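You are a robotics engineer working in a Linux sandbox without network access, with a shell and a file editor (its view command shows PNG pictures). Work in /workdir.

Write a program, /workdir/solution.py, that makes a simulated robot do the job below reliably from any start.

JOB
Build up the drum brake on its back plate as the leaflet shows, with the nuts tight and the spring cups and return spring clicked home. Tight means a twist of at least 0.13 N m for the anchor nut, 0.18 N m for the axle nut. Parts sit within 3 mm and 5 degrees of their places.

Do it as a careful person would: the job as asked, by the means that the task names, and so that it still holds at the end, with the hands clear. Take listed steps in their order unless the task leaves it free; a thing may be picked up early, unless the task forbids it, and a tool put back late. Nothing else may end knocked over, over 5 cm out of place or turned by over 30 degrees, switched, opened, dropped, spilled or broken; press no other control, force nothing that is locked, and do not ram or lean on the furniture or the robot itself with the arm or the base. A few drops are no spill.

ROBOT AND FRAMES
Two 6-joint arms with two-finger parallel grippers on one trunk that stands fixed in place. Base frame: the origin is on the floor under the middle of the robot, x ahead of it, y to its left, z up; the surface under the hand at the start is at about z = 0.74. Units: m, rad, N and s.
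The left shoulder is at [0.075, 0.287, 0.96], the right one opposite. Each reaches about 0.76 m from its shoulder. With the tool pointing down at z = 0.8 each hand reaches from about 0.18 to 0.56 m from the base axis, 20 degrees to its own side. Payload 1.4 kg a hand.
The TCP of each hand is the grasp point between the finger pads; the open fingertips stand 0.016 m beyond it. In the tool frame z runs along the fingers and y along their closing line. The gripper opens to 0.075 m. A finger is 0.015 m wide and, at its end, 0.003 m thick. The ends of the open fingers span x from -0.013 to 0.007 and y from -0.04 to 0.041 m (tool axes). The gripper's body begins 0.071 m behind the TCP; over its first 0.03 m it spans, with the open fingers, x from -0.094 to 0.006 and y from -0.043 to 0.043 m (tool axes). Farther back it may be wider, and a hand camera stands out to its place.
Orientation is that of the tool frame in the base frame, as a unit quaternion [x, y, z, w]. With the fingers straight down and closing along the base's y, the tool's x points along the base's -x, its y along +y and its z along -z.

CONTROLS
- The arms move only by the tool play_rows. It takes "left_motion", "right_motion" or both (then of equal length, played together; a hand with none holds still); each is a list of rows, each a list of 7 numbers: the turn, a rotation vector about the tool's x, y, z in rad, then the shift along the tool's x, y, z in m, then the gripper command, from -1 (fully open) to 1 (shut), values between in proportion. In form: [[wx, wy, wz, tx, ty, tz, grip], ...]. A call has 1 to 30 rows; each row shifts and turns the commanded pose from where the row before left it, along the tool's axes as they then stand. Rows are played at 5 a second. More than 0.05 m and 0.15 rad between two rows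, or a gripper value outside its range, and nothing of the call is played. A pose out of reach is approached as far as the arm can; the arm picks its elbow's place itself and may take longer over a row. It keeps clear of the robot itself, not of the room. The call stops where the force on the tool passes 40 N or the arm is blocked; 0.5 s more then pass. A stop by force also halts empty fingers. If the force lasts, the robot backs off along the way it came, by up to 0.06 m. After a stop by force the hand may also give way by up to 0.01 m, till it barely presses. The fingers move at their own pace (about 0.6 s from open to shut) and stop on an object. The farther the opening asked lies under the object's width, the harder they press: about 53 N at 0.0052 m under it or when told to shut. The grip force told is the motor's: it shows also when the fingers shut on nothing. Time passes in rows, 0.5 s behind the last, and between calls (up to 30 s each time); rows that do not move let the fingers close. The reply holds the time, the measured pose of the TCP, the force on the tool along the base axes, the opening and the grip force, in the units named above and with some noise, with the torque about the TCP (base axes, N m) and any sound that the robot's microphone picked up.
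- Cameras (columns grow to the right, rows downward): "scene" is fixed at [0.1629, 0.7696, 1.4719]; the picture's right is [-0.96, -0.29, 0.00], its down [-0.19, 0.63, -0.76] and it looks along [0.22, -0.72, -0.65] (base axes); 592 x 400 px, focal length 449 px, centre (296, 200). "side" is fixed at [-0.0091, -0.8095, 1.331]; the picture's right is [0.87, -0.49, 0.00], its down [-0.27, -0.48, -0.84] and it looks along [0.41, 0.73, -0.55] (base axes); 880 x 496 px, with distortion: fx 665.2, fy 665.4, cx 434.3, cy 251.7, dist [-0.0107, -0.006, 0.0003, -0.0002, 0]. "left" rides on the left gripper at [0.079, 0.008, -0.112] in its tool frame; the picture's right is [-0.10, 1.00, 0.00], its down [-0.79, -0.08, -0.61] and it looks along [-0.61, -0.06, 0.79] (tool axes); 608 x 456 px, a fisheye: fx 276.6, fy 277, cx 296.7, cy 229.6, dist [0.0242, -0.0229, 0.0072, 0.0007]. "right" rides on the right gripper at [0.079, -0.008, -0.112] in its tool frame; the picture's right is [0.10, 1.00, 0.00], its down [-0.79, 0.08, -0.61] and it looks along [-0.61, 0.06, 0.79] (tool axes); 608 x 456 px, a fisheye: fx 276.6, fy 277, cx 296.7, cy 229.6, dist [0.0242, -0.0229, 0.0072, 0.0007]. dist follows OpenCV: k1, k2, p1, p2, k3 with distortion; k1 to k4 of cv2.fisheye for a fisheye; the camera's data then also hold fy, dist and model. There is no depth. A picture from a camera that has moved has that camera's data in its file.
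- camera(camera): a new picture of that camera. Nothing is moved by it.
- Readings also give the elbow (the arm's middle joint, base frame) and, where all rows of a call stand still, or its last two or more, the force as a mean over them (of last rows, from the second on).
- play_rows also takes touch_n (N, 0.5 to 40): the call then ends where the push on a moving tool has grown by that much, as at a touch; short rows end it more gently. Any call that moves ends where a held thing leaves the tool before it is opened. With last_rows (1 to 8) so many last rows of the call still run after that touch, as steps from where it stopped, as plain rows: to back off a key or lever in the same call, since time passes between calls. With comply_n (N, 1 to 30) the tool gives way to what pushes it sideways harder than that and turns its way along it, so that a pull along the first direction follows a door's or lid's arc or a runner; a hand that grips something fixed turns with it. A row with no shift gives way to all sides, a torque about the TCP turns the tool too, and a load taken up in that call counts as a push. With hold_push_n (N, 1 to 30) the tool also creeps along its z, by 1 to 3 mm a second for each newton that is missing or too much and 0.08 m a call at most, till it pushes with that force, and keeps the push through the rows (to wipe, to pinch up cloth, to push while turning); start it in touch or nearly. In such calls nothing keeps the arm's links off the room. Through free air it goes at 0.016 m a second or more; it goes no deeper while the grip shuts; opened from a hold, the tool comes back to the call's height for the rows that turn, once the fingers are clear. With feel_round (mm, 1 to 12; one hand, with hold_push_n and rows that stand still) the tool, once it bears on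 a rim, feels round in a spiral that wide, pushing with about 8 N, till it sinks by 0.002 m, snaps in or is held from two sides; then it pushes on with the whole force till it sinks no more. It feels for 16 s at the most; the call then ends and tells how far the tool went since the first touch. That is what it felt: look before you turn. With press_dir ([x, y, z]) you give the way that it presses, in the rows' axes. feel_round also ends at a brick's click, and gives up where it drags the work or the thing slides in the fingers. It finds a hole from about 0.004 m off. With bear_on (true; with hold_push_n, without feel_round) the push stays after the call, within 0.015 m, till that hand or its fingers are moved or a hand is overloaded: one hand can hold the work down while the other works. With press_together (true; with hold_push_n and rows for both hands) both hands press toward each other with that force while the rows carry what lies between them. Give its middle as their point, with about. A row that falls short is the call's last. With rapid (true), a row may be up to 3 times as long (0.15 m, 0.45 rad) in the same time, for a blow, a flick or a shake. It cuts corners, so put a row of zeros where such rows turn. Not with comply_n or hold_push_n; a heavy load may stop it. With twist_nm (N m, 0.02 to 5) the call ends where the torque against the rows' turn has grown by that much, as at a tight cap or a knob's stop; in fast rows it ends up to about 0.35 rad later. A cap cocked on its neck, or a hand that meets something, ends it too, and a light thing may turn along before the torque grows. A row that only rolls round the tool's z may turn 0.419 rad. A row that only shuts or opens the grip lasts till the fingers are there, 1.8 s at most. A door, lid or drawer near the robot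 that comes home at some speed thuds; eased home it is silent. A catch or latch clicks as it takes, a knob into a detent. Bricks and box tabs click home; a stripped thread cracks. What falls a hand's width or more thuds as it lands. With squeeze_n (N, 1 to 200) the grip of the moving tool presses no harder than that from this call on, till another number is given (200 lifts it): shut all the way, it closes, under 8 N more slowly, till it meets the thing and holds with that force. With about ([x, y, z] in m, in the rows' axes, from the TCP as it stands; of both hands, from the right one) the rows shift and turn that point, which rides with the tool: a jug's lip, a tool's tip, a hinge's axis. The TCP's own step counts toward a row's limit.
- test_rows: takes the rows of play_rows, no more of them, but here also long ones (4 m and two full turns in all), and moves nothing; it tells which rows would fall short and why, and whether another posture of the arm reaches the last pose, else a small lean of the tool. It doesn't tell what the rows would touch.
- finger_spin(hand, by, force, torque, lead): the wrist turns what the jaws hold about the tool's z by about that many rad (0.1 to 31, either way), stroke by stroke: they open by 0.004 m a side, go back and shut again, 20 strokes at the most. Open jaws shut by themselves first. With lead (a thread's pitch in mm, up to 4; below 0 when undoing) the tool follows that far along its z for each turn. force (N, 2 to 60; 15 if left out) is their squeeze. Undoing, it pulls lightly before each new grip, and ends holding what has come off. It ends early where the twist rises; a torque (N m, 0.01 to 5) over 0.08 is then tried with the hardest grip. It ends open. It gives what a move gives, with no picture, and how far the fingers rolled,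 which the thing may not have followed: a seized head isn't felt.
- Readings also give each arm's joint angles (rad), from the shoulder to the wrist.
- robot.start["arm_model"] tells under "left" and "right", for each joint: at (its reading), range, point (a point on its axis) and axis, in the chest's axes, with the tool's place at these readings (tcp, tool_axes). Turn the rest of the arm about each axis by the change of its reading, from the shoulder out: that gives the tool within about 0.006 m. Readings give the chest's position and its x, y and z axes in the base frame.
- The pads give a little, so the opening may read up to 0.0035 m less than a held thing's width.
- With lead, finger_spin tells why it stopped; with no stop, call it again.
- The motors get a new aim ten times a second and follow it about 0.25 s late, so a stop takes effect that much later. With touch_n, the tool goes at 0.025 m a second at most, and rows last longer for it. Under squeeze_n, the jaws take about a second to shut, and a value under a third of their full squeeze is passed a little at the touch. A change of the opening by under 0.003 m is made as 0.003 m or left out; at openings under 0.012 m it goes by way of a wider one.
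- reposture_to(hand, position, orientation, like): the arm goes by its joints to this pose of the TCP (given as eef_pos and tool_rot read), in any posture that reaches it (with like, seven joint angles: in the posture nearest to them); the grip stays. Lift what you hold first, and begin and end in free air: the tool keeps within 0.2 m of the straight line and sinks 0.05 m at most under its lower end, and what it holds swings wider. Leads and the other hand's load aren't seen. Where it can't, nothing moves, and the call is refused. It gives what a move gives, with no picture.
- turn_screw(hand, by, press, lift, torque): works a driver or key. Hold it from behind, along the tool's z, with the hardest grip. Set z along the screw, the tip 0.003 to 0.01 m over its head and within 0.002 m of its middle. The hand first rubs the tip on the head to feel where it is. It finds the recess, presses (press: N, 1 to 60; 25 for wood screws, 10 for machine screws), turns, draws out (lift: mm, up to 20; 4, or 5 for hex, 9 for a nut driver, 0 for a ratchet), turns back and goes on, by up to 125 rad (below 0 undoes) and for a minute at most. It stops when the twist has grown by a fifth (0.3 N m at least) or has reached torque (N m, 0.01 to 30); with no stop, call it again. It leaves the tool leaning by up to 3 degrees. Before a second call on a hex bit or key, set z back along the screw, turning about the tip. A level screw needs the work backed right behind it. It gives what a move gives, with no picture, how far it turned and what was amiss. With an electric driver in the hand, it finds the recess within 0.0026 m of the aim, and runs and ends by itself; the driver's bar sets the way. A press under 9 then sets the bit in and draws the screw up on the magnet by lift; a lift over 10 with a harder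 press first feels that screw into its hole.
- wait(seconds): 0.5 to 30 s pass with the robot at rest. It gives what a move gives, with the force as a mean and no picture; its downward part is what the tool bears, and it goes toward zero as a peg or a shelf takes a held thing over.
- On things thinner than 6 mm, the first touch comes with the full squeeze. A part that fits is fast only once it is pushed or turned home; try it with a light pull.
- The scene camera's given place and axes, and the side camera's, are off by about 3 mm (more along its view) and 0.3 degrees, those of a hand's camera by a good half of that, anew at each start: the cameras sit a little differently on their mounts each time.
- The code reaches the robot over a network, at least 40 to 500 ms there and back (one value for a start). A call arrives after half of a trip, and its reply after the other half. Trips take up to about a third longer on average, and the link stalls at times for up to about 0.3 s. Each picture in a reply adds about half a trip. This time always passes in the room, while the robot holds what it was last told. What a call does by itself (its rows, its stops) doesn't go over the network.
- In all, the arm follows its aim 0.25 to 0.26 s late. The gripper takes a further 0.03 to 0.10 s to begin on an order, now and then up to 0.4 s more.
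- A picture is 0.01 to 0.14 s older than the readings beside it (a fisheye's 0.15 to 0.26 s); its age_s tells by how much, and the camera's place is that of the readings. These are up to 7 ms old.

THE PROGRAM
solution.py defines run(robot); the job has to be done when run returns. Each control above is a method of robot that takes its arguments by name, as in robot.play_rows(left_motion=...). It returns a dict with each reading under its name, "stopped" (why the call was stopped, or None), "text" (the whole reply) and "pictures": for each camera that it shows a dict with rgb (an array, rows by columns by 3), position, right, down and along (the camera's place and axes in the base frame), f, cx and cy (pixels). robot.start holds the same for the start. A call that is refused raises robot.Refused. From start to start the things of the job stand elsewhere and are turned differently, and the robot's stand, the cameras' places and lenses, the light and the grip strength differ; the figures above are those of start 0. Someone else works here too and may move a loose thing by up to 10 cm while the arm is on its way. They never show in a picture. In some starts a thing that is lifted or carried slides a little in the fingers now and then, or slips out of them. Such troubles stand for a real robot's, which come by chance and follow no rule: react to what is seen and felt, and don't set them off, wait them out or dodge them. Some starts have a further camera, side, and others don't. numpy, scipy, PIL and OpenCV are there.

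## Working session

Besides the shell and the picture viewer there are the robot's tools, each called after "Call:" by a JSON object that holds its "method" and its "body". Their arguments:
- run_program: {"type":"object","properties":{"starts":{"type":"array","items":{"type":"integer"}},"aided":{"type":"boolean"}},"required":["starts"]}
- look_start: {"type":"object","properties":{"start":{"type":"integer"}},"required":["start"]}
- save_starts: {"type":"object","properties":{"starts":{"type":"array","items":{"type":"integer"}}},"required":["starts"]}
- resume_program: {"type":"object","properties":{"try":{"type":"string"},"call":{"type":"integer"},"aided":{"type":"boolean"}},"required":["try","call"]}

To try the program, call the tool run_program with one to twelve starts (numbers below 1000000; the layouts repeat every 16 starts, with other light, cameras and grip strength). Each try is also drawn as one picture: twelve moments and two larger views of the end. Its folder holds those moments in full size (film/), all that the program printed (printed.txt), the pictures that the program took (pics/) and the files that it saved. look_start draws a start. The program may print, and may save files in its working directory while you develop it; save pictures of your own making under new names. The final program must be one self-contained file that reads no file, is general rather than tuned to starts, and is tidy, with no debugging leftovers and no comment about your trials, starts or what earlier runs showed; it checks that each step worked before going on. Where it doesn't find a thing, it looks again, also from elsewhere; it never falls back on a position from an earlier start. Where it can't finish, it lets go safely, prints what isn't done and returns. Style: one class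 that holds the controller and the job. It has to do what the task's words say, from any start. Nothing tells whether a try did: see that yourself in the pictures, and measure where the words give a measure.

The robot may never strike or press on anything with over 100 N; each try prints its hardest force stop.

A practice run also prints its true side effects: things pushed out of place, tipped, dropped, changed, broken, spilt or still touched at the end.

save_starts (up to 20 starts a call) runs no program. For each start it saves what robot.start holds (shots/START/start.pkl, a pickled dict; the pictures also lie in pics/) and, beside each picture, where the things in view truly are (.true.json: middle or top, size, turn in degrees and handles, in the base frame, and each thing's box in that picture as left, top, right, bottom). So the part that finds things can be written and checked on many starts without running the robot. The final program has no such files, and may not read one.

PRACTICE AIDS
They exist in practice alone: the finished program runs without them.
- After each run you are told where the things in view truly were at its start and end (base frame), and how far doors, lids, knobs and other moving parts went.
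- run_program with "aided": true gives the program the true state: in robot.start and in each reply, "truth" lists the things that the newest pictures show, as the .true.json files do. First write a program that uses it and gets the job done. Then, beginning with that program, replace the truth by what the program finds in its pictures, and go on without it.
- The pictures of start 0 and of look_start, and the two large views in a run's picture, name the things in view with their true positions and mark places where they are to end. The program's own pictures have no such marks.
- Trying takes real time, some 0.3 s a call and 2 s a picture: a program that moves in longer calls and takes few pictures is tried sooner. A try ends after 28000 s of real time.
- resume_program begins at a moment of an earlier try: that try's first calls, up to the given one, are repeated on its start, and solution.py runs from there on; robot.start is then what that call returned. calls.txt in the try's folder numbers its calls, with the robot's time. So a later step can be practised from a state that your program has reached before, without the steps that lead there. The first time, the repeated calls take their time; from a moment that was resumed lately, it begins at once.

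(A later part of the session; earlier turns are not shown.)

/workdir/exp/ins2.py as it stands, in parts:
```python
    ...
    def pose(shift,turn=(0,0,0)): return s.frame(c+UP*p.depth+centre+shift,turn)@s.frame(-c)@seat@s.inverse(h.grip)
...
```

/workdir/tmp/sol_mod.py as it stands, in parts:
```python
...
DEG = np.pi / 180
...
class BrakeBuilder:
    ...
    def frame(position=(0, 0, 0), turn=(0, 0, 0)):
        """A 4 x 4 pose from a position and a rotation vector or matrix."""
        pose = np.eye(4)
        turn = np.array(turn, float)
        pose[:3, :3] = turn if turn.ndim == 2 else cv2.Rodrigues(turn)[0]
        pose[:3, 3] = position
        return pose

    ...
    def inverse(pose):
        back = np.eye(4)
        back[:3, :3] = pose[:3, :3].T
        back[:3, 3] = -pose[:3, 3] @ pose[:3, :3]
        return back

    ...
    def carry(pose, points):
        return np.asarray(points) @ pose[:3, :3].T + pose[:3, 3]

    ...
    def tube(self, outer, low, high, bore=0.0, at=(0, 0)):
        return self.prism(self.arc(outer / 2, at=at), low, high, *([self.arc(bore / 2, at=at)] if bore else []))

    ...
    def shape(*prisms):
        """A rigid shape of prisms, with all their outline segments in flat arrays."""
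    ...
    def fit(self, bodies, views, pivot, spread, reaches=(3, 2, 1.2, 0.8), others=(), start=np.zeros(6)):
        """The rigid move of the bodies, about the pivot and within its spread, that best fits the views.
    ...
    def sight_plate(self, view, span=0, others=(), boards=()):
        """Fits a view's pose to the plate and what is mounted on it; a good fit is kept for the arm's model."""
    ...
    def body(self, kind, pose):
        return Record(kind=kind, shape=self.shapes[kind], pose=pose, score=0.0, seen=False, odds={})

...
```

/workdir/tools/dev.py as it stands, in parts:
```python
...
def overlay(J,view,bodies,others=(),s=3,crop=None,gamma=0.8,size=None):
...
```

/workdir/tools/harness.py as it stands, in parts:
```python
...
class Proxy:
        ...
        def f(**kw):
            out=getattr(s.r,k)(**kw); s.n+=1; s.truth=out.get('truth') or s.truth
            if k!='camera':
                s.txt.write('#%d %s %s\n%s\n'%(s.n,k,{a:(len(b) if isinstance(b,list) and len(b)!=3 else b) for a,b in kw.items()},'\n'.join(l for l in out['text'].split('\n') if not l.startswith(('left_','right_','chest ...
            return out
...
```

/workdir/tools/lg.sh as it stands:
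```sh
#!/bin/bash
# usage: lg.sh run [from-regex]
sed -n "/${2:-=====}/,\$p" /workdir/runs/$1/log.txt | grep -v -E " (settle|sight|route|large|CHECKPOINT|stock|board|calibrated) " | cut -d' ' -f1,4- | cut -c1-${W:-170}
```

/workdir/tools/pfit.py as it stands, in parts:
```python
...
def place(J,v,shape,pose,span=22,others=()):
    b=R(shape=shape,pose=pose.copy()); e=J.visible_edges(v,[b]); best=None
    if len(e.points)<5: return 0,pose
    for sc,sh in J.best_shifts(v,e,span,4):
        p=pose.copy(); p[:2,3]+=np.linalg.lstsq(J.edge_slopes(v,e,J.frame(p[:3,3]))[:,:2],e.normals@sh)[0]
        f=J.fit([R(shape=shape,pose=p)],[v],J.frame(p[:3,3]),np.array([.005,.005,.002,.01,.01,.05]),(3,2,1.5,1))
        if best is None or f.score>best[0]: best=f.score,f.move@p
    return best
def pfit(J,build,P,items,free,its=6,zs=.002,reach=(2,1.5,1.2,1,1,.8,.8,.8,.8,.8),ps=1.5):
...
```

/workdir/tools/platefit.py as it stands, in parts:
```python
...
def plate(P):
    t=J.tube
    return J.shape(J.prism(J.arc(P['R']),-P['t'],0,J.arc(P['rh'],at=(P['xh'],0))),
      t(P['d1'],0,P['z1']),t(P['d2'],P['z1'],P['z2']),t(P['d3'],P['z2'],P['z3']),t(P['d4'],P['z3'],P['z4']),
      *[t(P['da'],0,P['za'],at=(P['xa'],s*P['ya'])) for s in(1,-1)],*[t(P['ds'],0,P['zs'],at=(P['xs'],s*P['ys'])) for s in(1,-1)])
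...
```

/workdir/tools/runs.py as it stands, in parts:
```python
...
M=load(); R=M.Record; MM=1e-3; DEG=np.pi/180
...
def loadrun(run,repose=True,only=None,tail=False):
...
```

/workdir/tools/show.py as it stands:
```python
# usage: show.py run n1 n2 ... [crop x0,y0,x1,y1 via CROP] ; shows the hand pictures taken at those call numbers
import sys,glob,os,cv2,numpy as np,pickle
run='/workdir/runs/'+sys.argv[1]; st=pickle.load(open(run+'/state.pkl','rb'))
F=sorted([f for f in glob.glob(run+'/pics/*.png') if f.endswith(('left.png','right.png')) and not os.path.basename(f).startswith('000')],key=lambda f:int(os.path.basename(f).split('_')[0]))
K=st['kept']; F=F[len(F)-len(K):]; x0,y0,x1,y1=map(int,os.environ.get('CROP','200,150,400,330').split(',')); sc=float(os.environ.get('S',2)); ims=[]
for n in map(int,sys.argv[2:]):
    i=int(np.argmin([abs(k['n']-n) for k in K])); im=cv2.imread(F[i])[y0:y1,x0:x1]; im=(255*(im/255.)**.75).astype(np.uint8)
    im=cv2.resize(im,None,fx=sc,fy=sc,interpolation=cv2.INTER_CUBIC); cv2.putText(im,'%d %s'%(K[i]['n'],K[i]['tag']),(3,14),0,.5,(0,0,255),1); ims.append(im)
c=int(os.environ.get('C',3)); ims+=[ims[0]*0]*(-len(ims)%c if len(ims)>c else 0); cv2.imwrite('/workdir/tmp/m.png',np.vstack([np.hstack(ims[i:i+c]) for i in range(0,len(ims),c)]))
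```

View /workdir/tmp/m.png

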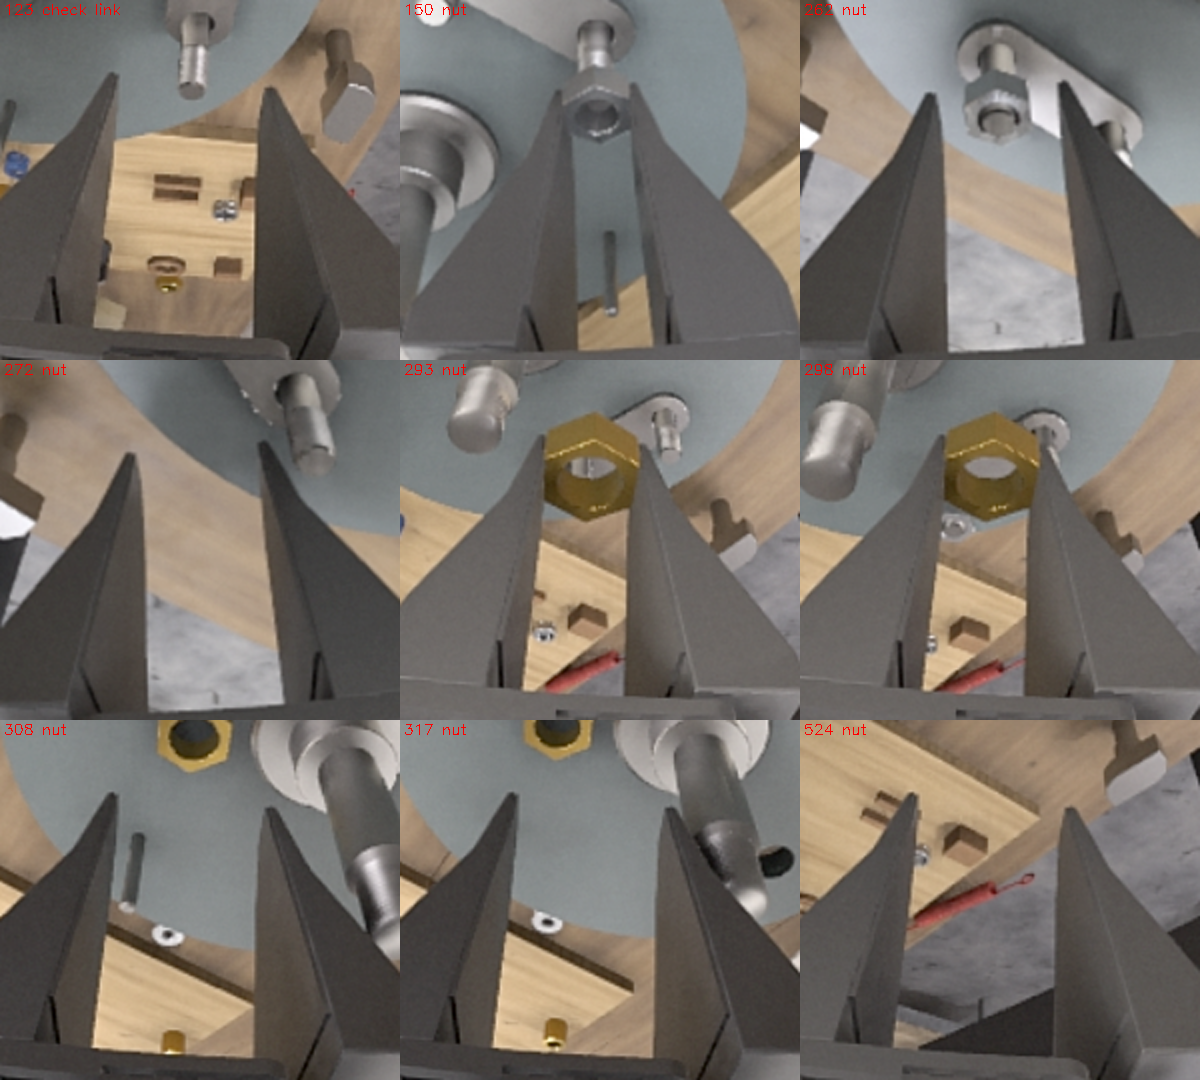

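```bash
cd /workdir; awk '$1>=255 && $1<=275' runs/016_start22/log.txt | cut -c1-170; awk '/^#26[3-9]/,/^#272/' runs/016_start22/replies.txt | grep -v "joints allow" | cut -c1-250 | head -40; cat runs/016_start22/printed.txt | cut -c1-600
```

```text
255 669 977 settle left [-0.07 -0.27 0.25 -0.10 0.08 0.02] [0.46 0.77 1.06]
257 671 981 shut left 15.9 16.1 56.3
259 679 999 stroke 11 True lag 1.5 w 16.1 [-0.15 0.21 9.14] dz -0.2 [0.02 0.05 0.18] [-0.10 0.00 2.60]
262 682 1004 sight left 0.294 716 [0.028 0.4093 0.2242] [0.0368 0.0569 -0.2383]
262 682 1004   TRUE anchor nut [3.39 -5.47 -1.97] 0 None
262 682 1004   nut seen 0.393 [-0.2291 0.9067 0.1551]
264 691 1014 settle left [-0.16 -0.04 -0.59 0.10 -0.10 -0.30] [2.65 -1.11 2.98]
265 695 1017 settle left [-0.06 -0.17 0.29 -0.00 -0.08 -0.06] [-0.6191 0.9864 0.2197]
267 697 1020 shut left 15.9 16.1 55.9
269 705 1036 stopped stopped in row 5 (left hand): the held thing left the tool; the commanded pose is now the measured one
269 705 1036 stroke 12 False lag 0.8 w 0.0 [-2.09 7.37 -3.76] dz -10.7 [0.05 0 0.05] [1.40 -2.20 0.00]
272 707 1040 sight left 0.00374 679 [2.79 0.13 -1.81] [-0.83 -0.33 -1.08]
272 707 1040   nut seen 0.0229 [0.33 0.01 -1.59]
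272 707 1040 CHECKPOINT 272 nut
275 711 1044 CHECKPOINT 275 nut
275 711 1044 ===== 18 axle nut
275 711 1044 route left 0.188 0.87
#263 play_rows {'left_motion': 30}
time_s: 688.3
#264 play_rows {'left_motion': 12}
time_s: 691.3
#265 play_rows {'left_motion': 16}
time_s: 695.1
#266 play_rows {'left_motion': 1}
time_s: 696.0
#267 play_rows {'left_motion': 1, 'squeeze_n': 200}
time_s: 697.0
#268 play_rows {'left_motion': 30}
time_s: 703.6
#269 play_rows {'left_motion': 5}
time_s: 704.9
stopped in row 5 (left hand): the held thing left the tool; the commanded pose is now the measured one
#270 play_rows {'left_motion': [[0.0, 0.0, 0.0, 0.0, 0.0, 0.0, 1.0], [0.0, 0.0, 0.0, 0.0, 0.0, 0.0, 1.0], [0.0, 0.0, 0.0, 0.0, 0.0, 0.0, 1.0]]}
time_s: 706.1
#271 play_rows {'left_motion': 1}
time_s: 707.0
#273 play_rows {'left_motion': 1}
time_s: 708.0
#274 play_rows {'left_motion': 10}
time_s: 710.6
#276 play_rows {'left_motion': 26}
time_s: 716.5
#277 play_rows {'right_motion': 12}
time_s: 719.7
#279 play_rows {'right_motion': 20}
time_s: 724.5
#281 play_rows {'right_motion': 26}
time_s: 731.9
#283 play_rows {'right_motion': 22}
time_s: 737.0
#284 play_rows {'right_motion': 16}
time_s: 740.8
#285 play_rows {'right_motion': 1}
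time_s: 741.8
#286 play_rows {'right_motion': 1, 'squeeze_n': 200}
time_s: 742.7
#287 play_rows {'right_motion': 11}
```

View /workdir/runs/016_start22/film.png

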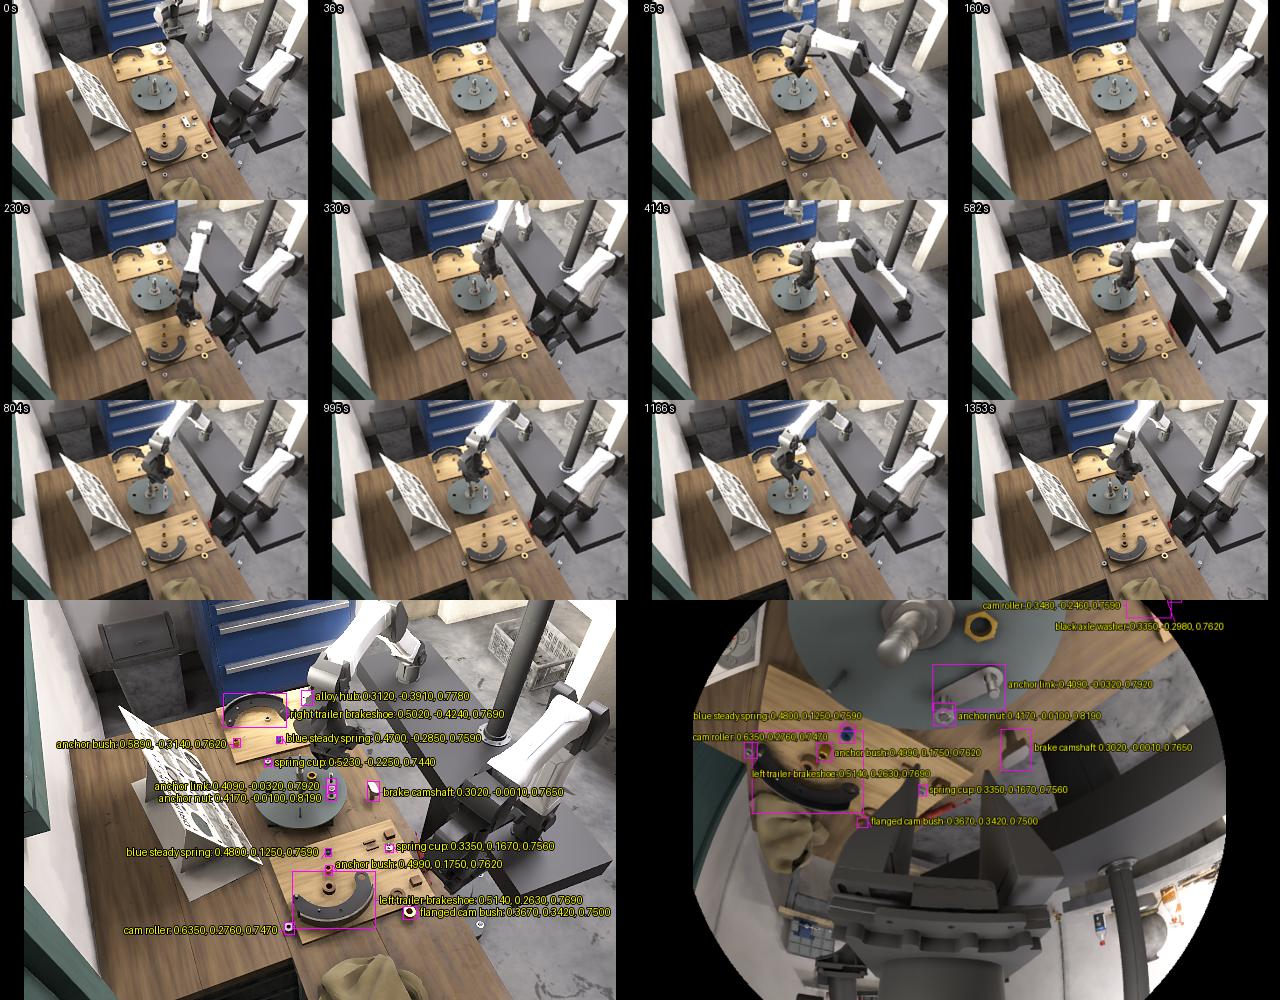

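```bash
cd /workdir; tools/lg.sh 016_start26 | grep -v -E " (shut|lowered|offset) " | sed 's/np.float64//g' | awk '/wiggled/{print $1,$2,$3,$4,$5,$6;next}{print}' | cut -c1-125 | grep -v -E "nut seen|TRUE anchor nut"; tail -n1 runs/016_start26/log.txt
```

```text
58 ===== 0 anchor bush
62 inspected anchor bush [0.4076 -0.0338 0.7499] 0 0.383 anchor bush/0:0.38 cam bush/180:0.17 cam bush/180:0.17
62 plan anchor bush ('right', (0.09), -5) False
68 resight anchor bush 0.194 [-3.18 1.78 0.41]
73 held anchor bush 0.204 57.9 [-0.13 -0.02 -0.70 -0.07 -1.95 0.00]
76 held anchor bush 0.222 56.5 [0.26 0.29 -0.32 0.12 -1.45 -0.02]
78 held anchor bush 0.212 57.1 [0.20 0.32 -0.12 0.08 -1.23 -0.02]
80 touched [-2.96 -2.93 -0.85] [0.721 0.6929 -0]
81 swept [8.05 4.98 -0.82]
87 wiggled [13.93 13.70 28.55] 29.8
89 held anchor bush 0.265 53.8 [0.26 0.22 -0.58 0.09 -1.53 -0.02]
93 touched [-3.66 3.78 -2.53] [0.6929 -0.721 0]
94 swept [-2.37 -1.51 -17.22]
100 wiggled [-3.64 -2.01 3.34] 3.77
101 PUT anchor bush True
105 check anchor bush 0.131 63.3 [0.2653 -0.4207 -0.6575] [-0.0005 0.0144 -0]
105   TRUE anchor bush [-0.51 5.16 -2.00] 0 None
105 ===== 1 anchor bush
109 inspected anchor bush [0.599 -0.3353 0.7619] 0 0.423 anchor bush/0:0.42 cam bush/180:0.19 cam bush/180:0.19
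109 plan anchor bush ('right', (0.06), -15) False
114 resight anchor bush 0.475 [2.75 1.39 0.44]
120 held anchor bush 0.425 58.6 [1.67 -0.04 0.42 -0.02 -0.68 0.01]
122 held anchor bush 0.607 58.4 [1.62 0.03 0.53 -0.05 0.40 0.01]
125 held anchor bush 0.566 58.4 [1.94 0.04 0.05 -0.05 0.74 0.01]
127 touched [-4.36 -0.84 -1.04] [0.9707 0.2402 -0]
128 swept [-0.53 0.67 -14.31]
134 wiggled [0.08 0.57 20.11] 2.63
135 PUT anchor bush True
139 check anchor bush 0.368 67 [-0.303 -0.2057 -0.7371] [-0.0024 -0.0056 -0]
139   TRUE anchor bush [0.41 5.14 -2.00] 0 None
139 ===== 2 cam bush
144 inspected cam bush [0.4414 0.2683 0.764] 2.09e-06 0.382 cam bush/0:0.38 cam bush/180:0.17 cam bush/180:0.17
144 plan cam bush ('right', (0.42), -55) False
150 resight cam bush 0.111 [-0.03 7.31 1.89]
155 inspected cam bush [0.4412 0.2674 0.7631] 0 0.379 cam bush/0:0.38 cam bush/180:0.18 cam bush/180:0.17
155 plan cam bush ('right', (0.6), -55) False
160 resight cam bush 0.123 [0.94 7.71 2.79]
165 inspected cam bush [0.4419 0.2679 0.7635] 0 0.362 cam bush/0:0.36 cam bush/180:0.19 cam bush/180:0.19
165 plan cam bush ('right', (0.48), -55) False
172 resight cam bush 0.181 [-0.18 7.07 2.40]
178 held cam bush 0.217 113 [-1.82 0.07 -1.43 -0.02 2.14 0.04]
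183 held cam bush 0.372 112 [-2.42 -0.06 -2.62 -0.12 1.96 0.21]
186 held cam bush 0.263 110 [-1.29 -0.17 -3.09 0.03 -1.04 -0.03]
189 touched [1.37 3.85 -10.44] [-0.2785 -0.9604 0]
190 swept [0.64 3.84 -11.71]
196 wiggled [0.86 4.26 5.86] 0.997
196 PUT cam bush True
200 check cam bush 0.153 124 [-0.119 0.2459 0.2735] [0.0136 -0.048 0]
200   TRUE flanged cam bush [-0.01 8.31 2.00] 0 None
200 ===== 3 left shoe
205 inspected left shoe [0.605 0.2541 0.7696] 1.21e-06 0.425 left shoe/1:0.38 right shoe/0:0.29 right shoe/1:0.25
205 plan left shoe ('left', (0.03), -25) False
208 resight left shoe 0.439 [0.0126 -0.1172 0.4222]
214 held left shoe 0.362 665 [-0.25 -0.07 0.21 0.92 0.38 -0.44]
219 held left shoe 0.327 664 [-0.38 0.12 0.05 0.96 0.52 -0.32]
221 held left shoe 0.328 663 [-0.34 0.08 0.05 0.99 0.51 -0.34]
224 touched [-0.94 4.20 0.34] [-0.00 -1.00 -0.00]
225 swept [-1.38 -0.27 -22.05]
231 wiggled [-0.24 -0.74 1.29] 4.37
232 PUT left shoe True
233   TRUE left trailer brakeshoe [0.44 5.74 -2.50] 1 None
235 stirred [-0.42 -1.83 -0.50]
236   TRUE left trailer brakeshoe [0.44 5.74 -2.50] 0 None
240 check left shoe 0.463 635 [0.55 -0.79 1.09] [-0.9807 0.1411 0.2615]
240   TRUE left trailer brakeshoe [0.44 6.74 -2.50] 0 None
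240 ===== 4 right shoe
245 inspected right shoe [0.6044 -0.4173 0.7708] 0 0.475 right shoe/1:0.44 left shoe/0:0.36 left shoe/1:0.33
245 plan right shoe ('right', (0.02), -20) False
250 resight right shoe 0.422 [-0.324 0.7007 0.0965]
258 held right shoe 0.374 630 [-0.04 -0.46 0.26 -0.79 0.11 0.48]
264 held right shoe 0.33 629 [0.09 -0.13 1.23 -0.88 -0.12 0.81]
266 held right shoe 0.323 628 [0.11 -0.18 1.14 -0.88 -0.08 0.81]
270 touched [-0.46 -5.65 -0.81] [0.00 1.00 0.00]
271 swept [-0.73 0.96 -13.53]
277 wiggled [0.44 1.11 4.99] 3.92
278 PUT right shoe True
279   TRUE right trailer brakeshoe [1.82 6.61 -2.50] 0 None
281 stirred [0.80 1.24 -1.46]
282   TRUE right trailer brakeshoe [1.82 7.61 -2.50] 0 None
286 check right shoe 0.436 718 [-1.79 1.31 0.45] [0.41 0.27 1.02]
286   TRUE right trailer brakeshoe [1.82 7.61 -2.50] 0 None
286 ===== 5 camshaft
290 inspected washer [0.4361 -0.2903 0.7651] 1.21e-06 0.515 washer/0:0.51 cup/180:0.21 cup/180:0.21
295 inspected roller [0.7576 0.3372 0.7508] 90 0.414 roller/90:0.41 anchor nut/90:0.40 cup/90:0.37
333 inspected washer [0.4359 -0.2909 0.765] 1.21e-06 0.512 washer/0:0.51 cup/180:0.21 cup/0:0.14
366 inspected roller [0.7486 0.1276 0.7524] 90 0.257 cup/90:0.19 cup/33:0.15 anchor nut/36:0.13
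371 inspected washer [0.4359 -0.2903 0.765] 0 0.52 washer/0:0.51 cup/180:0.21 cup/180:0.21
376 NO PART camshaft
376 ===== 6 roller
376 plan roller None False
376 NO PART roller
376 ===== 7 roller
376 plan roller None False
376 NO PART roller
376 ===== 8 link
380 inspected link [0.4615 0.1362 0.7618] 0 0.477 link/1:0.47
380 plan link ('left', (0.26), -30) False
382 resight link 0.572 [-0.46 -1.09 0.93]
391 inspected link [0.461 0.1362 0.7647] 1.13 0.49 link/0:0.49
391 plan link ('left', (0.21), -30) False
393 resight link 0.571 [0.46 1.27 -1.24]
399 held link 0.461 136 [-1.55 -0.18 0.98 0.33 -0.00 -0.14]
402 held link 0.435 137 [-1.40 -0.19 0.88 0.25 -0.04 -0.11]
406 held link 0.486 137 [-1.37 -0.17 0.88 0.19 0.00 -0.15]
410 touched [-5.60 -0.10 1.09] [1.00 0.00 0.00]
411 swept [-0.13 1.61 -15.42]
417 wiggled [-0.33 0.04 2.51] 2.84
418 PUT link True
422 check link 0.475 133 [-0.5364 0.4605 0.2054] [-0.0311 -0.0165 -0.0488]
422   TRUE anchor bush [-0.04 -18.85 -14.00] 0 None
422   TRUE anchor link [-0.04 6.15 -2.00] 0 None
422 ===== 9 anchor nut
427 inspected anchor nut [0.3707 -0.0197 0.7457] 0 0.481 anchor nut/0:0.48 cup/180:0.27 cup/180:0.27
427 plan anchor nut ('right', (0.63), -5) False
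433 resight anchor nut 0.365 [0.3132 -0.009 0.1797]
441 held anchor nut 0.18 64.2 [-0.28 -0.15 -0.71 -0.07 -0.35 -0.03]
441 swings 4.65 [(-75, 180, (0.57)), (-35, 120, (0.71)), (35, 60, (1.25))]
443 held anchor nut 0.193 63.5 [-0.78 0.06 -0.22 -0.06 0.27 -0.02]
445 held anchor nut 0.167 62.5 [-0.64 0.09 -0.31 -0.05 -0.04 0.00]
447 touched [-0.16 -5.54 -1.55] [-0.2664 0.9639 -0]
448 swept [0.71 0.87 -3.73]
450 held anchor nut 0.167 55.9 [-0.59 0.15 -0.60 -0.04 0.80 0.01]
450 seen [-0.37 1.07 8.17]
450   TRUE anchor bush [-0.51 5.15 -21.40] 0 None
450   TRUE anchor link [-0.51 -17.85 -9.40] 0 None
455 wiggled [-0.56 0.76 8.17] 2.85
457 stroke 0 True lag 1.1 w 16.0 [1.24 -3.33 15.03] dz -1.4 [-0.07 0.09 0.04] [2.00 -0.60 0.90]
460   TRUE anchor bush [-0.51 5.15 -21.40] 0 None
460   TRUE anchor link [-0.51 -17.85 -9.40] 0 None
466 stroke 1 True lag 1.2 w 16.0 [0.73 -1.96 16.04] dz -1.0 [-0.12 0.13 0.05] [-0.50 0.00 1.10]
469   TRUE anchor bush [-0.51 5.15 -21.40] 0 None
469   TRUE anchor link [-0.51 -17.85 -9.40] 0 None
475 stroke 2 True lag 1.6 w 16.0 [-1.25 2.20 16.50] dz -1.7 [-0.02 0.02 0.03] [-0.60 0.90 2.30]
478   TRUE anchor bush [-0.51 5.15 -21.40] 0 None
478   TRUE anchor link [-0.51 -17.85 -9.40] 0 None
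484 stroke 3 True lag 1.4 w 16.0 [-1.74 3.57 12.56] dz -1.7 [0 0.03 0.07] [0.40 0.30 2.10]
487   TRUE anchor bush [-0.51 5.15 -21.40] 0 None
487   TRUE anchor link [-0.51 -17.85 -9.40] 0 None
494 stroke 4 True lag 1.2 w 16.0 [-0.60 -1.35 8.70] dz -1.9 [-0.03 0.05 0.04] [-0.4 -0.7 -0.3]
497   TRUE anchor bush [-0.51 5.15 -21.40] 0 None
497   TRUE anchor link [-0.51 -17.85 -9.40] 0 None
503 stroke 5 True lag 1.1 w 16.0 [-0.57 0.62 11.49] dz -2.2 [-0.05 0.01 0.03] [-0.30 0.40 2.10]
506   TRUE anchor bush [-0.51 5.15 -21.40] 0 None
506   TRUE anchor link [-0.51 -18.85 -9.40] 0 None
512 stroke 6 True lag 1.3 w 16.0 [-0.89 1.73 7.33] dz -0.7 [-0.16 -0.09 0.01] [-0.4 0.6 0.5]
515   TRUE anchor bush [-0.51 5.15 -21.40] 0 None
515   TRUE anchor link [-0.51 -17.85 -9.40] 0 None
521 stroke 7 True lag 1.4 w 16.0 [-1.17 2.71 10.16] dz -1.7 [0.06 0 0.05] [0.50 0.40 1.90]
524   TRUE anchor bush [-0.51 5.15 -21.40] 0 None
524   TRUE anchor link [-0.51 -17.85 -9.40] 0 None
530 stroke 8 True lag 1.2 w 16.0 [1.65 -2.57 10.09] dz -0.9 [0.06 -0.18 0.06] [1.20 -0.60 1.30]
533   TRUE anchor bush [-0.51 5.15 -21.40] 0 None
533   TRUE anchor link [0.49 -17.85 -9.40] 1 None
539 stroke 9 True lag 1.5 w 16.0 [-0.65 1.71 9.15] dz -1.6 [0.02 -0.13 0.08] [-1.30 0.40 -0.10]
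542   TRUE anchor bush [-0.51 5.15 -21.40] 0 None
542   TRUE anchor link [0.49 -17.85 -9.40] 1 None
548 stroke 10 True lag 1.3 w 16.0 [0.28 -1.25 7.51] dz -1.0 [0.04 -0.18 0.06] [-2.30 -0.20 0.30]
551   TRUE anchor bush [-0.51 5.15 -21.40] 0 None
551   TRUE anchor link [-0.51 -17.85 -9.40] 0 None
556 stopped stopped in row 12 (right hand): the held thing left the tool; the commanded pose is now the measured one
556 stroke 11 False lag 124.0 w 0.0 [10.02 13.24 12.83] dz 6.4 [-0.03 -0.02 -0.04] [0.7 0.6 0.3]
559   TRUE anchor bush [-0.51 5.15 -21.40] 0 None
559   TRUE anchor link [-0.51 -18.85 -9.40] 0 None
562   TRUE anchor bush [-0.51 5.15 -21.40] 0 None
562   TRUE anchor link [-0.51 -18.85 -9.40] 0 None
562 end 1556 163
562 1556 2467 end 1556 163
```

```bash
cd /workdir; tools/lg.sh 016_start31 | grep -v -E " (shut|lowered|offset) " | sed 's/np.float64//g' | awk '/wiggled/{print $1,$2,$3,$4,$5,$6;next}{print}' | cut -c1-125 | head -120
```

```text
57 ===== 0 anchor bush
61 inspected anchor bush [0.3976 -0.1771 0.7628] 0 0.337 anchor bush/0:0.33 anchor bush/6:0.26 anchor bush/22:0.26
61 plan anchor bush ('right', (0.0), -5) False
64 resight anchor bush 0.36 [-0.4088 0.735 -0.0457]
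69 held anchor bush 0.223 59 [-0.79 0.20 0.74 -0.02 -1.90 0.00]
73 held anchor bush 0.215 59.1 [0.21 0.07 -0.56 -0.02 -1.18 0.00]
76 held anchor bush 0.216 59.1 [0.13 0.15 -0.46 -0.08 -1.39 0.01]
78 touched [-4.56 -3.31 2.08] [0.6896 0.7242 -0]
79 swept [-0.84 -2.49 -19.54]
85 wiggled [-0.89 -1.65 7.36] 2.96
86 PUT anchor bush True
90 check anchor bush 0.176 76.7 [0.2509 0.6439 0.969] [-0.0163 0.0029 -0]
90   TRUE anchor bush [0.39 -6.78 -1.37] 0 None
90 ===== 1 anchor bush
95 inspected anchor bush [0.2636 0.0949 0.7509] 1.71e-06 0.392 anchor bush/0:0.39 anchor bush/90:0.19 axle nut/90:0.18
95 plan anchor bush ('left', (0.0), -5) False
97 resight anchor bush 0.409 [-1.07 0.62 0.52]
102 held anchor bush 0.473 57.2 [0.26 0.05 -0.48 0.19 -0.08 -0.02]
105 held anchor bush 0.358 56.5 [0.18 0.10 -0.42 0.07 -0.35 -0.01]
107 held anchor bush 0.374 57.2 [0.45 0.05 -0.75 0.11 -0.28 -0.01]
109 touched [0.55 -0.91 -6.59] [0.724 -0.6898 -0]
110 swept [-0.68 0.56 -16.46]
116 wiggled [0.05 -0.83 20.23] 3.43
117 PUT anchor bush True
121 check anchor bush 0.366 76.6 [-0.0935 -0.0859 0.4239] [-0.0159 -0.0128 -0]
121   TRUE anchor bush [-0.78 -6.79 -1.37] 0 None
121 ===== 2 cam bush
125 inspected cam bush [0.3632 0.316 0.7635] 0 0.358 cam bush/0:0.35 cam bush/31:0.25 cam bush/22:0.23
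125 plan cam bush ('left', (0.02), -20) False
129 resight cam bush 0.297 [0.43 1.74 -0.40]
134 held cam bush 0.198 141 [-0.89 -0.26 0.98 -0.26 1.00 0.09]
137 held cam bush 0.245 140 [-0.79 -0.44 1.36 -0.45 0.07 0.14]
142 held cam bush 0.242 141 [-0.42 -0.81 1.03 -0.54 -0.24 0.16]
144 touched [1.38 -0.19 -9.45] [-0.8794 0.4762 0]
145 swept [-2.48 0.29 -0.92]
148 held cam bush 0.263 141 [-0.72 -0.73 1.37 -0.80 -0.41 0.26]
150 touched [1.24 3.37 -0.98] [-0.4762 -0.8794 0]
151 swept [0.53 -1.45 -11.40]
157 wiggled [0.52 -1.99 5.95] 2.63
157 PUT cam bush True
161 check cam bush 0.0405 120 [-0.23 -0.38 -1.58] [-0.0004 0.0054 0]
161   TRUE flanged cam bush [-0.14 -10.72 2.63] 0 None
161 ===== 3 left shoe
165 inspected left shoe [0.5031 0.3757 0.768] 0 0.519 left shoe/1:0.48 right shoe/0:0.36 right shoe/1:0.32
165 plan left shoe ('left', (0.0), -10) False
167 resight left shoe 0.554 [0.1154 0.0834 -0.0673]
173 held left shoe 0.488 688 [0.34 0.13 0.45 0.56 0.34 -1.24]
176 held left shoe 0.508 676 [0.19 0.09 0.57 0.75 0.40 -1.42]
178 held left shoe 0.499 677 [0.21 0.09 0.54 0.73 0.40 -1.46]
180 touched [-0.40 6.17 -0.92] [-0.00 -1.00 -0.00]
181 swept [-1.50 -0.92 -14.38]
187 wiggled [-0.50 0.09 4.00] 4.01
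188 PUT left shoe True
189   TRUE left trailer brakeshoe [1.97 -8.61 -1.87] 1 None
191 stirred [-0.23 -2.21 -0.84]
192   TRUE left trailer brakeshoe [1.97 -9.61 -1.87] 0 None
196 check left shoe 0.477 749 [0.1463 -0.9355 0.9285] [-1.05 0.06 0.29]
196   TRUE left trailer brakeshoe [1.97 -9.61 -1.87] 0 None
196 ===== 4 right shoe
253 NO PART right shoe
253 ===== 5 camshaft
257 inspected cup [0.2682 -0.3813 0.7503] 83 0.271 cup/97:0.25 anchor nut/90:0.15 cup/90:0.13
290 inspected camshaft [0.3982 0.4743 0.7661] 0 0.356 camshaft/0:0.35 camshaft/0:0.35 camshaft/1:0.33
290 plan camshaft ('left', (0.14), -30) False
292 resight camshaft 0.454 [-0.1109 0.2726 -0.2378]
297 held camshaft 0.441 126 [-1.25 0.07 0.91 0.71 1.75 -0.85]
303 held camshaft 0.406 127 [-0.49 0.05 -0.07 0.52 2.09 -0.76]
305 held camshaft 0.414 127 [-0.74 0.06 0.09 0.53 1.77 -0.81]
310 touched [5.01 -7.84 6.44] [-0.0074 1 0]
311 swept [-0.50 2.35 -17.08]
317 wiggled [0.40 3.52 7.28] 3.47
318 PUT camshaft True
322 check camshaft 0.0238 90.6 [-0.4227 0.0396 -0.0733] [0.00 -0.02 4.12]
322   TRUE flanged cam bush [-0.14 -11.72 -8.47] 0 None
322   TRUE brake camshaft [-0.14 -11.72 3.53] 0 None
322 ===== 6 roller
327 inspected roller [0.4188 -0.1304 0.7591] 1.21e-06 0.385 cup/180:0.14 roller/90:0.14 cup/90:0.14
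327 plan roller ('left', (0.32), -25) False
333 resight roller 0.557 [-2.33 -4.02 1.85]
338 held roller 0.656 69.1 [0.47 -0.20 -0.64 -0.04 -0.71 0.01]
342 held roller 0.363 68.8 [0.28 -0.18 -0.34 -0.02 0.57 0.00]
347 held roller 0.351 68 [0.25 -0.11 -0.33 -0.05 0.37 0.02]
350 touched [1.17 1.43 -1.92] [0.0302 -0.9995 -0]
351 swept [1.00 -2.23 -13.06]
357 wiggled [2.21 -1.43 -0.41] 5.78
358 PUT roller True
362 check roller 0.507 82.1 [0.0196 0.0388 -0.6142] [0.0078 0.0271 0.0003]
362   TRUE cam roller [0.44 -7.96 -2.30] 0 None
362 ===== 7 roller
366 inspected roller [0.6081 0.2945 0.7584] 0 0.466 roller/0:0.45 roller/90:0.18 cup/180:0.17
366 plan roller ('left', (0.51), -25) False
369 resight roller 0.442 [-0.23 -1.31 -0.33]
377 held roller 0.287 66.8 [-0.04 -0.18 0.60 0.03 0.37 -0.02]
381 held roller 0.527 66.2 [-0.70 -0.16 1.13 -0.09 1.55 0.04]
383 held roller 0.506 66.4 [-0.58 -0.14 0.87 -0.11 1.25 0.05]
385 touched [0.36 1.01 6.14] [0.2832 -0.9591 -0]
386 swept [-0.60 -1.79 -17.95]
392 wiggled [-2.00 -6.16 -11.77] 27.7
394 held roller 0.52 66.2 [-0.69 -0.12 1.10 -0.10 1.74 0.05]
398 touched [-7.38 -0.17 -9.95] [0.9591 0.2832 -0]
399 swept [0.24 2.01 -17.89]
405 wiggled [4.05 -3.47 0.09] 29
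407 held roller 0.557 66.2 [-0.58 -0.14 0.92 -0.06 1.71 0.03]
409 touched [0.85 3.87 5.67] [0.2832 -0.9591 -0]
410 swept [2.00 -2.65 -17.65]
416 wiggled [5.64 -2.18 -0.13] 35.4
418 held roller 0.564 66.3 [-0.51 -0.13 0.86 -0.06 1.75 0.03]
421 touched [-12.89 0.94 -13.59] [0.9591 0.2832 -0]
422 swept [-0.75 0.10 -21.23]
428 wiggled [-2.66 -8.73 -10.88] 34.5
430 held roller 0.545 66.2 [-0.48 -0.14 0.84 -0.08 1.83 0.04]
433 touched [0.43 0.88 6.10] [0.2832 -0.9591 -0]
434 swept [1.29 -1.24 -15.19]
440 wiggled [-1.32 -6.27 -9.61] 25.3
442 held roller 0.532 66.2 [-0.50 -0.14 0.87 -0.03 1.77 0.01]
445 touched [-8.34 0.50 -11.16] [0.9591 0.2832 -0]
446 swept [0.15 1.51 -19.01]
452 wiggled [2.43 -2.61 -1.64] 25.4
454 held roller 0.531 67.1 [-0.64 -0.12 1.19 -0.07 1.95 0.03]
454 PUT roller False
```

```bash
cd /workdir; grep -h -v -E "^(#|time_s|left joints|right joints)" runs/016_*/replies.txt | cut -c1-200 | sed 's/[0-9.-]\+/N/g' | sort | uniq -c | sort -rn | head; grep -E " shut " runs/016_start{26,22,31}/log.txt | cut -d: -f2 | cut -d' ' -f1,5-7 | awk '{k=$3; if(k!="15.9"&&k!="16"&&k!="16.1"&&k!="23") printf "%s | ",$0}'; echo; CROP=200,100,400,280 python tools/show.py 016_start31 161 196 322 362 317 305
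```

```text
      1 stopped in row N (right hand): the held thing left the tool; the commanded pose is now the measured one
      1 stopped in row N (left hand): the held thing left the tool; the commanded pose is now the measured one
      1 heard: snap
71 right 17 16 | 118 right 17 16 | 176 right 28 26.6 | 212 left 7.5 8 | 256 right 7.5 8.6 | 385 left 24 31.6 | 397 left 24 22.8 | 439 right 16.8 16 | 69 right 24 31.5 | 86 right 24 31.5 | 102 right 24 22.8 | 134 left 16.8 15.9 | 286 right 24 23 | 67 right 17 16.2 | 100 left 17 16.2 | 132 left 28 26.7 | 171 left 7.5 8.6 | 295 left 42 39.6 | 336 left 20.7 19.5 | 375 left 20.7 19.8 | 
```

View /workdir/tmp/m.png

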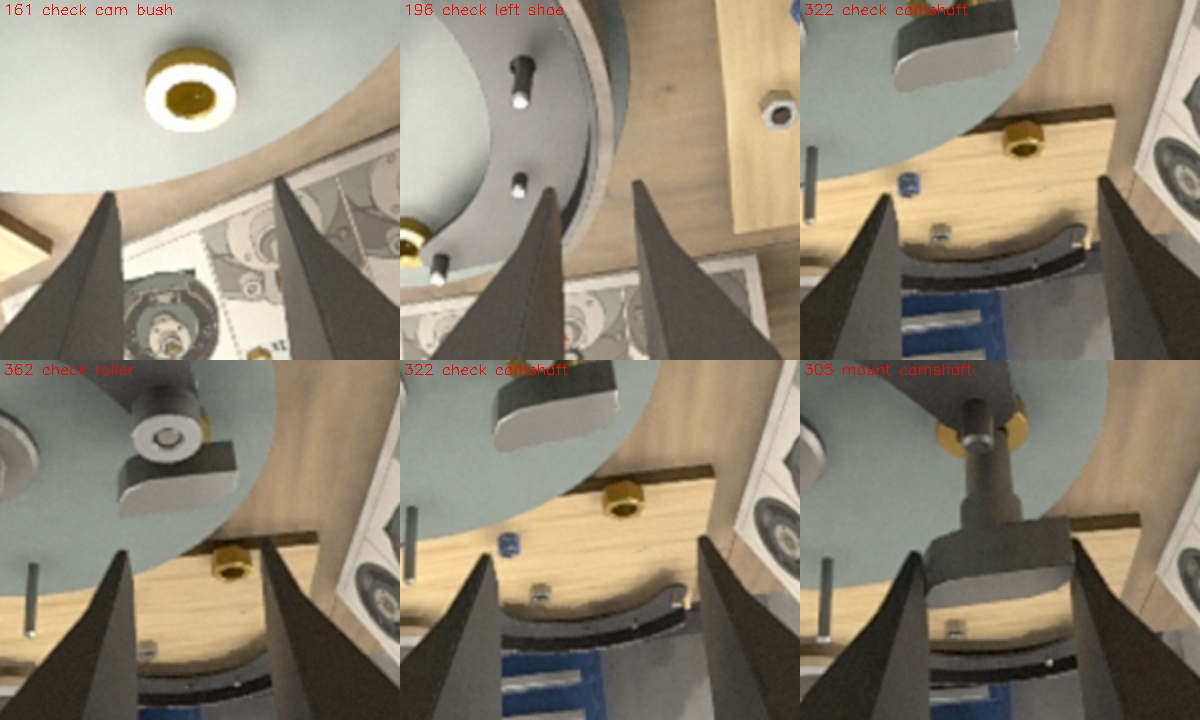

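```bash
cd /workdir; grep -B4 "heard" runs/016_*/replies.txt | cut -c1-150; cat tools/pfit.py | head -50; CROP=220,130,380,290 S=2.5 python tools/show.py 016_start27 99 104 124 172 214 91
```

```text
runs/016_start27/replies.txt-left joints allow a turn about the tool's z of: [2.967, -1.222]
runs/016_start27/replies.txt-#118 play_rows {'left_motion': 7}
runs/016_start27/replies.txt-time_s: 327.2
runs/016_start27/replies.txt-left joints allow a turn about the tool's z of: [2.967, -1.222]
runs/016_start27/replies.txt:heard: snap
# parametric shape fitting over many close-ups
import sys; sys.path.insert(0,'/workdir/tools')
from runs import *
from scipy.spatial import cKDTree
def place(J,v,shape,pose,span=22,others=()):
    b=R(shape=shape,pose=pose.copy()); e=J.visible_edges(v,[b]); best=None
    if len(e.points)<5: return 0,pose
    for sc,sh in J.best_shifts(v,e,span,4):
        p=pose.copy(); p[:2,3]+=np.linalg.lstsq(J.edge_slopes(v,e,J.frame(p[:3,3]))[:,:2],e.normals@sh)[0]
        f=J.fit([R(shape=shape,pose=p)],[v],J.frame(p[:3,3]),np.array([.005,.005,.002,.01,.01,.05]),(3,2,1.5,1))
        if best is None or f.score>best[0]: best=f.score,f.move@p
    return best
def pfit(J,build,P,items,free,its=6,zs=.002,reach=(2,1.5,1.2,1,1,.8,.8,.8,.8,.8),ps=1.5):
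    # items: list of [view,pose,variant]
    names=list(free); P0=dict(P); base=[it[1].copy() for it in items]
    for k in range(its):
        vs={it[2] for it in items}; S={a:build(P,a) for a in vs}; SP=[{a:build({**P,n:P[n]+.03},a) for a in vs} for n in names]
        n=len(names); A=np.zeros((n+6*len(items),)*2); g=np.zeros(len(A)); sc=[]
        for i,(v,pose,a) in enumerate(items):
            e=J.visible_edges(v,[R(shape=S[a],pose=pose)]); off,w=J.edge_offsets(v,e,reach[k]); cols=[]
            for sp in SP:
                pts=J.contour(R(shape=sp[a],pose=pose),v.pose[:3,3])[0]; d,j=cKDTree(pts).query(e.points)
                cols.append(((J.project(v,pts[j])-e.pixels)*e.normals).sum(1)/.03*(d<1.5e-4))
            Jm=np.c_[np.array(cols).T.reshape(len(off),n),J.edge_slopes(v,e,J.frame(pose[:3,3]))]; w=w/(1+(off/(reach[k]*.6))**2)**2/.49
            ix=np.r_[np.arange(n),n+6*i+np.arange(6)]; A[np.ix_(ix,ix)]+=Jm.T@(Jm*w[:,None]); g[ix]+=Jm.T@(w*off)
            sp=np.array([.02,.02,zs,.01,.01,.1]); ix=ix[n:]; A[ix,ix]+=1/sp**2
            g[ix]-=np.r_[pose[:3,3]-base[i][:3,3],J.twist(pose@J.inverse(base[i]))[3:]]/sp**2
            sc.append(J.edge_support(v,e)[0]@e.weights/e.weights.sum())
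        A[np.arange(n),np.arange(n)]+=1/ps**2; g[:n]-=np.array([P[a]-P0[a] for a in names])/ps**2
        d=np.linalg.solve(A,g)
        for a,x in zip(names,d): P[a]+=x
        for i,it in enumerate(items):
            x=d[n+6*i:n+6*i+6]; it[1]=it[1].copy(); it[1][:3,3]+=x[:3]; it[1][:3,:3]=J.frame(turn=x[3:])[:3,:3]@it[1][:3,:3]
    sd=np.sqrt(np.diag(np.linalg.inv(A)))
    print(' '.join('%s=%.2f(%.2f)'%(a,P[a],s) for a,s in zip(names,sd))); print(' score',np.round(sc,2)); print(' dz',np.round([(it[1][2,3]-b[2,3])/MM for it,b in zip(items,base)],1))
    return S
```

View /workdir/tmp/m.png

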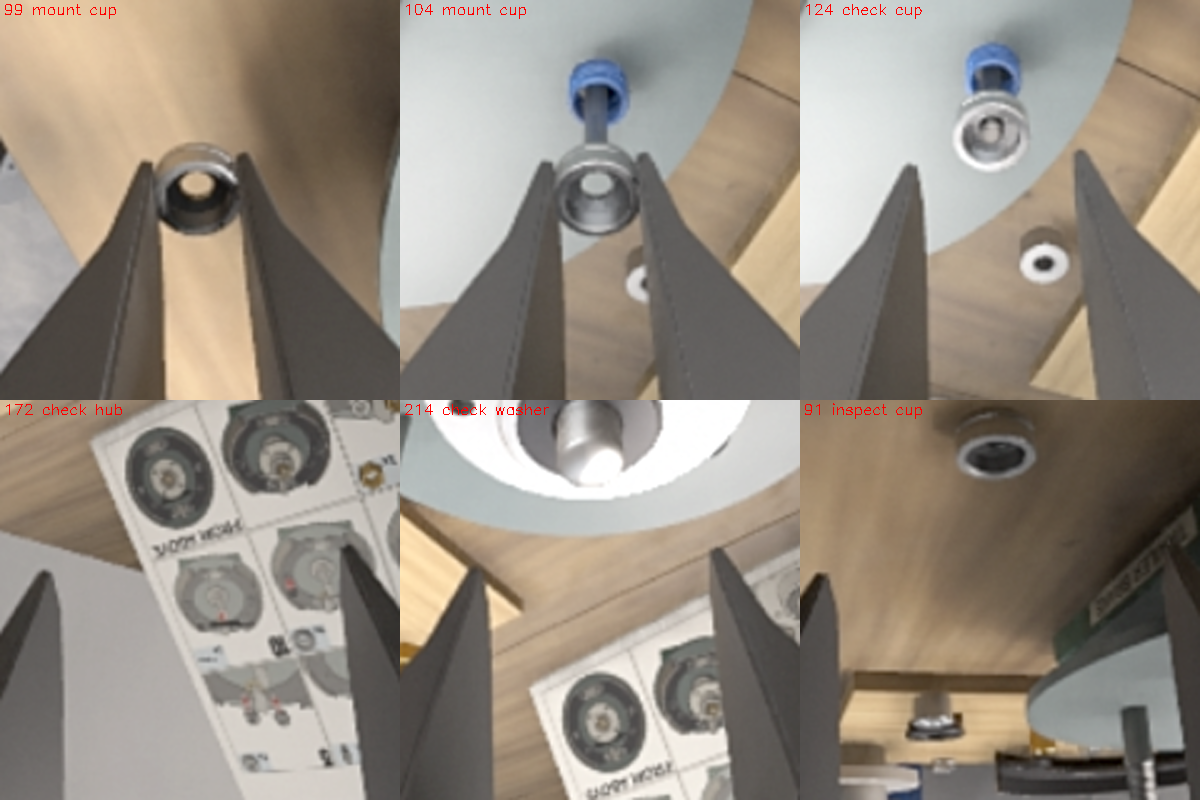

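```bash
cd /workdir
cat > tmp/t41.py <<'EOF'
import sys; sys.path.insert(0,'/workdir/tools')
from pfit import *
items=[]
for run in ('016_start26','016_start31'):
    J,V,T=loadrun('runs/'+run,repose=False,only=lambda k:(k['tag'] or '') in('inspect cam bush','take cam bush','check cam bush'))
    for v in V:
        if v.tag.startswith('check'):
            s=J.sight_plate(v,6); v.pose=J.plate.pose@s.camera; pose=J.plate.pose@J.frame((.082,0,-.0125))
        else: pose=[p for k,p,seen in v.loose if k=='cam bush'][0]
        items.append([v,pose,0])
build=lambda P,a:J.shape(J.tube(P['d'],0,21-P['t'],P['b']),J.tube(P['D'],21-P['t'],P['h'],P['b']))
P=dict(d=18.8,t=8,D=28,b=14.6,h=21)
for it in items: it[1]=place(J,it[0],build(P,0),it[1])[1]
S=pfit(J,build,P,items,['d','t','D','b'],8)
ims=[cv2.resize(overlay(J,v,[R(shape=S[0],pose=p)],s=3,size=76),(200,200)) for v,p,_ in items][:12]
J,V,T=loadrun('runs/016_start27',repose=False,only=lambda k:k['held']=='hub')
row=[cv2.resize(overlay(J,v,[J.body('hub',v.pose@J.inverse(v.hand.mount)@v.grasp)],s=2,crop=(170,90,430,350)),(400,400)) for v in V[:3]]
ims+=[ims[0]*0]*(-len(ims)%6); cv2.imwrite('tmp/m.png',np.vstack([np.hstack(ims[i:i+6]) for i in range(0,len(ims),6)]+[np.hstack(row)]))
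J,V,T=loadrun('runs/016_start31',repose=False,only=lambda k:k['held']=='camshaft')
for v in V:
    tool=v.pose@J.inverse(v.hand.mount); b=J.body('camshaft',tool@v.grasp); f=J.fit([b],[v],J.frame(J.carry(tool,M.PAD)),np.array([.002,.002,.002,.03,.03,.2]),(4,3,2,1.2,.8)); g=J.inverse(tool)@f.move@b.pose
    print(f.score,f.state[3:]/DEG,'closing in part',g[1,:3])
EOF
export OMP_NUM_THREADS=1 OPENBLAS_NUM_THREADS=1; python tmp/t41.py; cat tmp/t25.py
```

```text
d=18.24(0.34) t=8.19(0.09) D=28.04(0.13) b=14.77(0.09)
 score [0.35 0.47 0.23 0.34 0.49 0.25 0.35 0.46 0.28 0.36 0.41 0.34 0.47 0.49]
 dz [-0.3 -0.   0.5 -0.8 -0.4  0.5 -0.6 -0.1  0.2 -0.2 -0.2  0.5 -0.3 -0.2]
0.4505585667250369 [2.023 2.145 5.212] closing in part [-0.091 -0.996  0.006]
0.43740624477751766 [2.588 0.394 4.668] closing in part [-0.08  -0.997  0.005]
0.4472920197750768 [2.613 0.52  5.359] closing in part [-0.093 -0.996  0.007]
import sys,time; sys.path.insert(0,'/workdir/tools')
from runs import *
s=int(sys.argv[1]); J,V,T=withfound(s); J.verbose=False; t=time.time(); J.take_stock(V); print('stock',time.time()-t)
for p in J.loose: print(p.kind,(J.middle(p)/MM).round(),round(np.arccos(min(1,p.pose[2,2]))/DEG),{k:round(float(v),2) for k,v in p.odds.items()})
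pickle.dump([(b.kind,b.pose,b.odds) for b in J.loose],open('tmp/stock%d.pkl'%s,'wb'))
for p in J.places():
    c=[b for b in J.loose if b.kind==p.kind]
    if c:
        b=max(c,key=lambda b:b.score); J.level(b); t=time.time()
        for d in range(4):
            pick,seat=J.plan(b,p,d)
            if pick: break
        print(p.kind,d,pick and (pick.hand.name,round(pick.width/MM),round(np.arccos(-pick.pose[2,2])/DEG),round(pick.strain,2),round(J.least,2)),None if seat is None else (seat[:3,3].round(3),round(np.arccos(min(1,seat[2,2]))/DEG)),'%.1fs'%(time.time()-t)); J.loose=[x for x in J.loose if x is not b]
    J.mounted.append(J.body(p.kind,p.pose))
```

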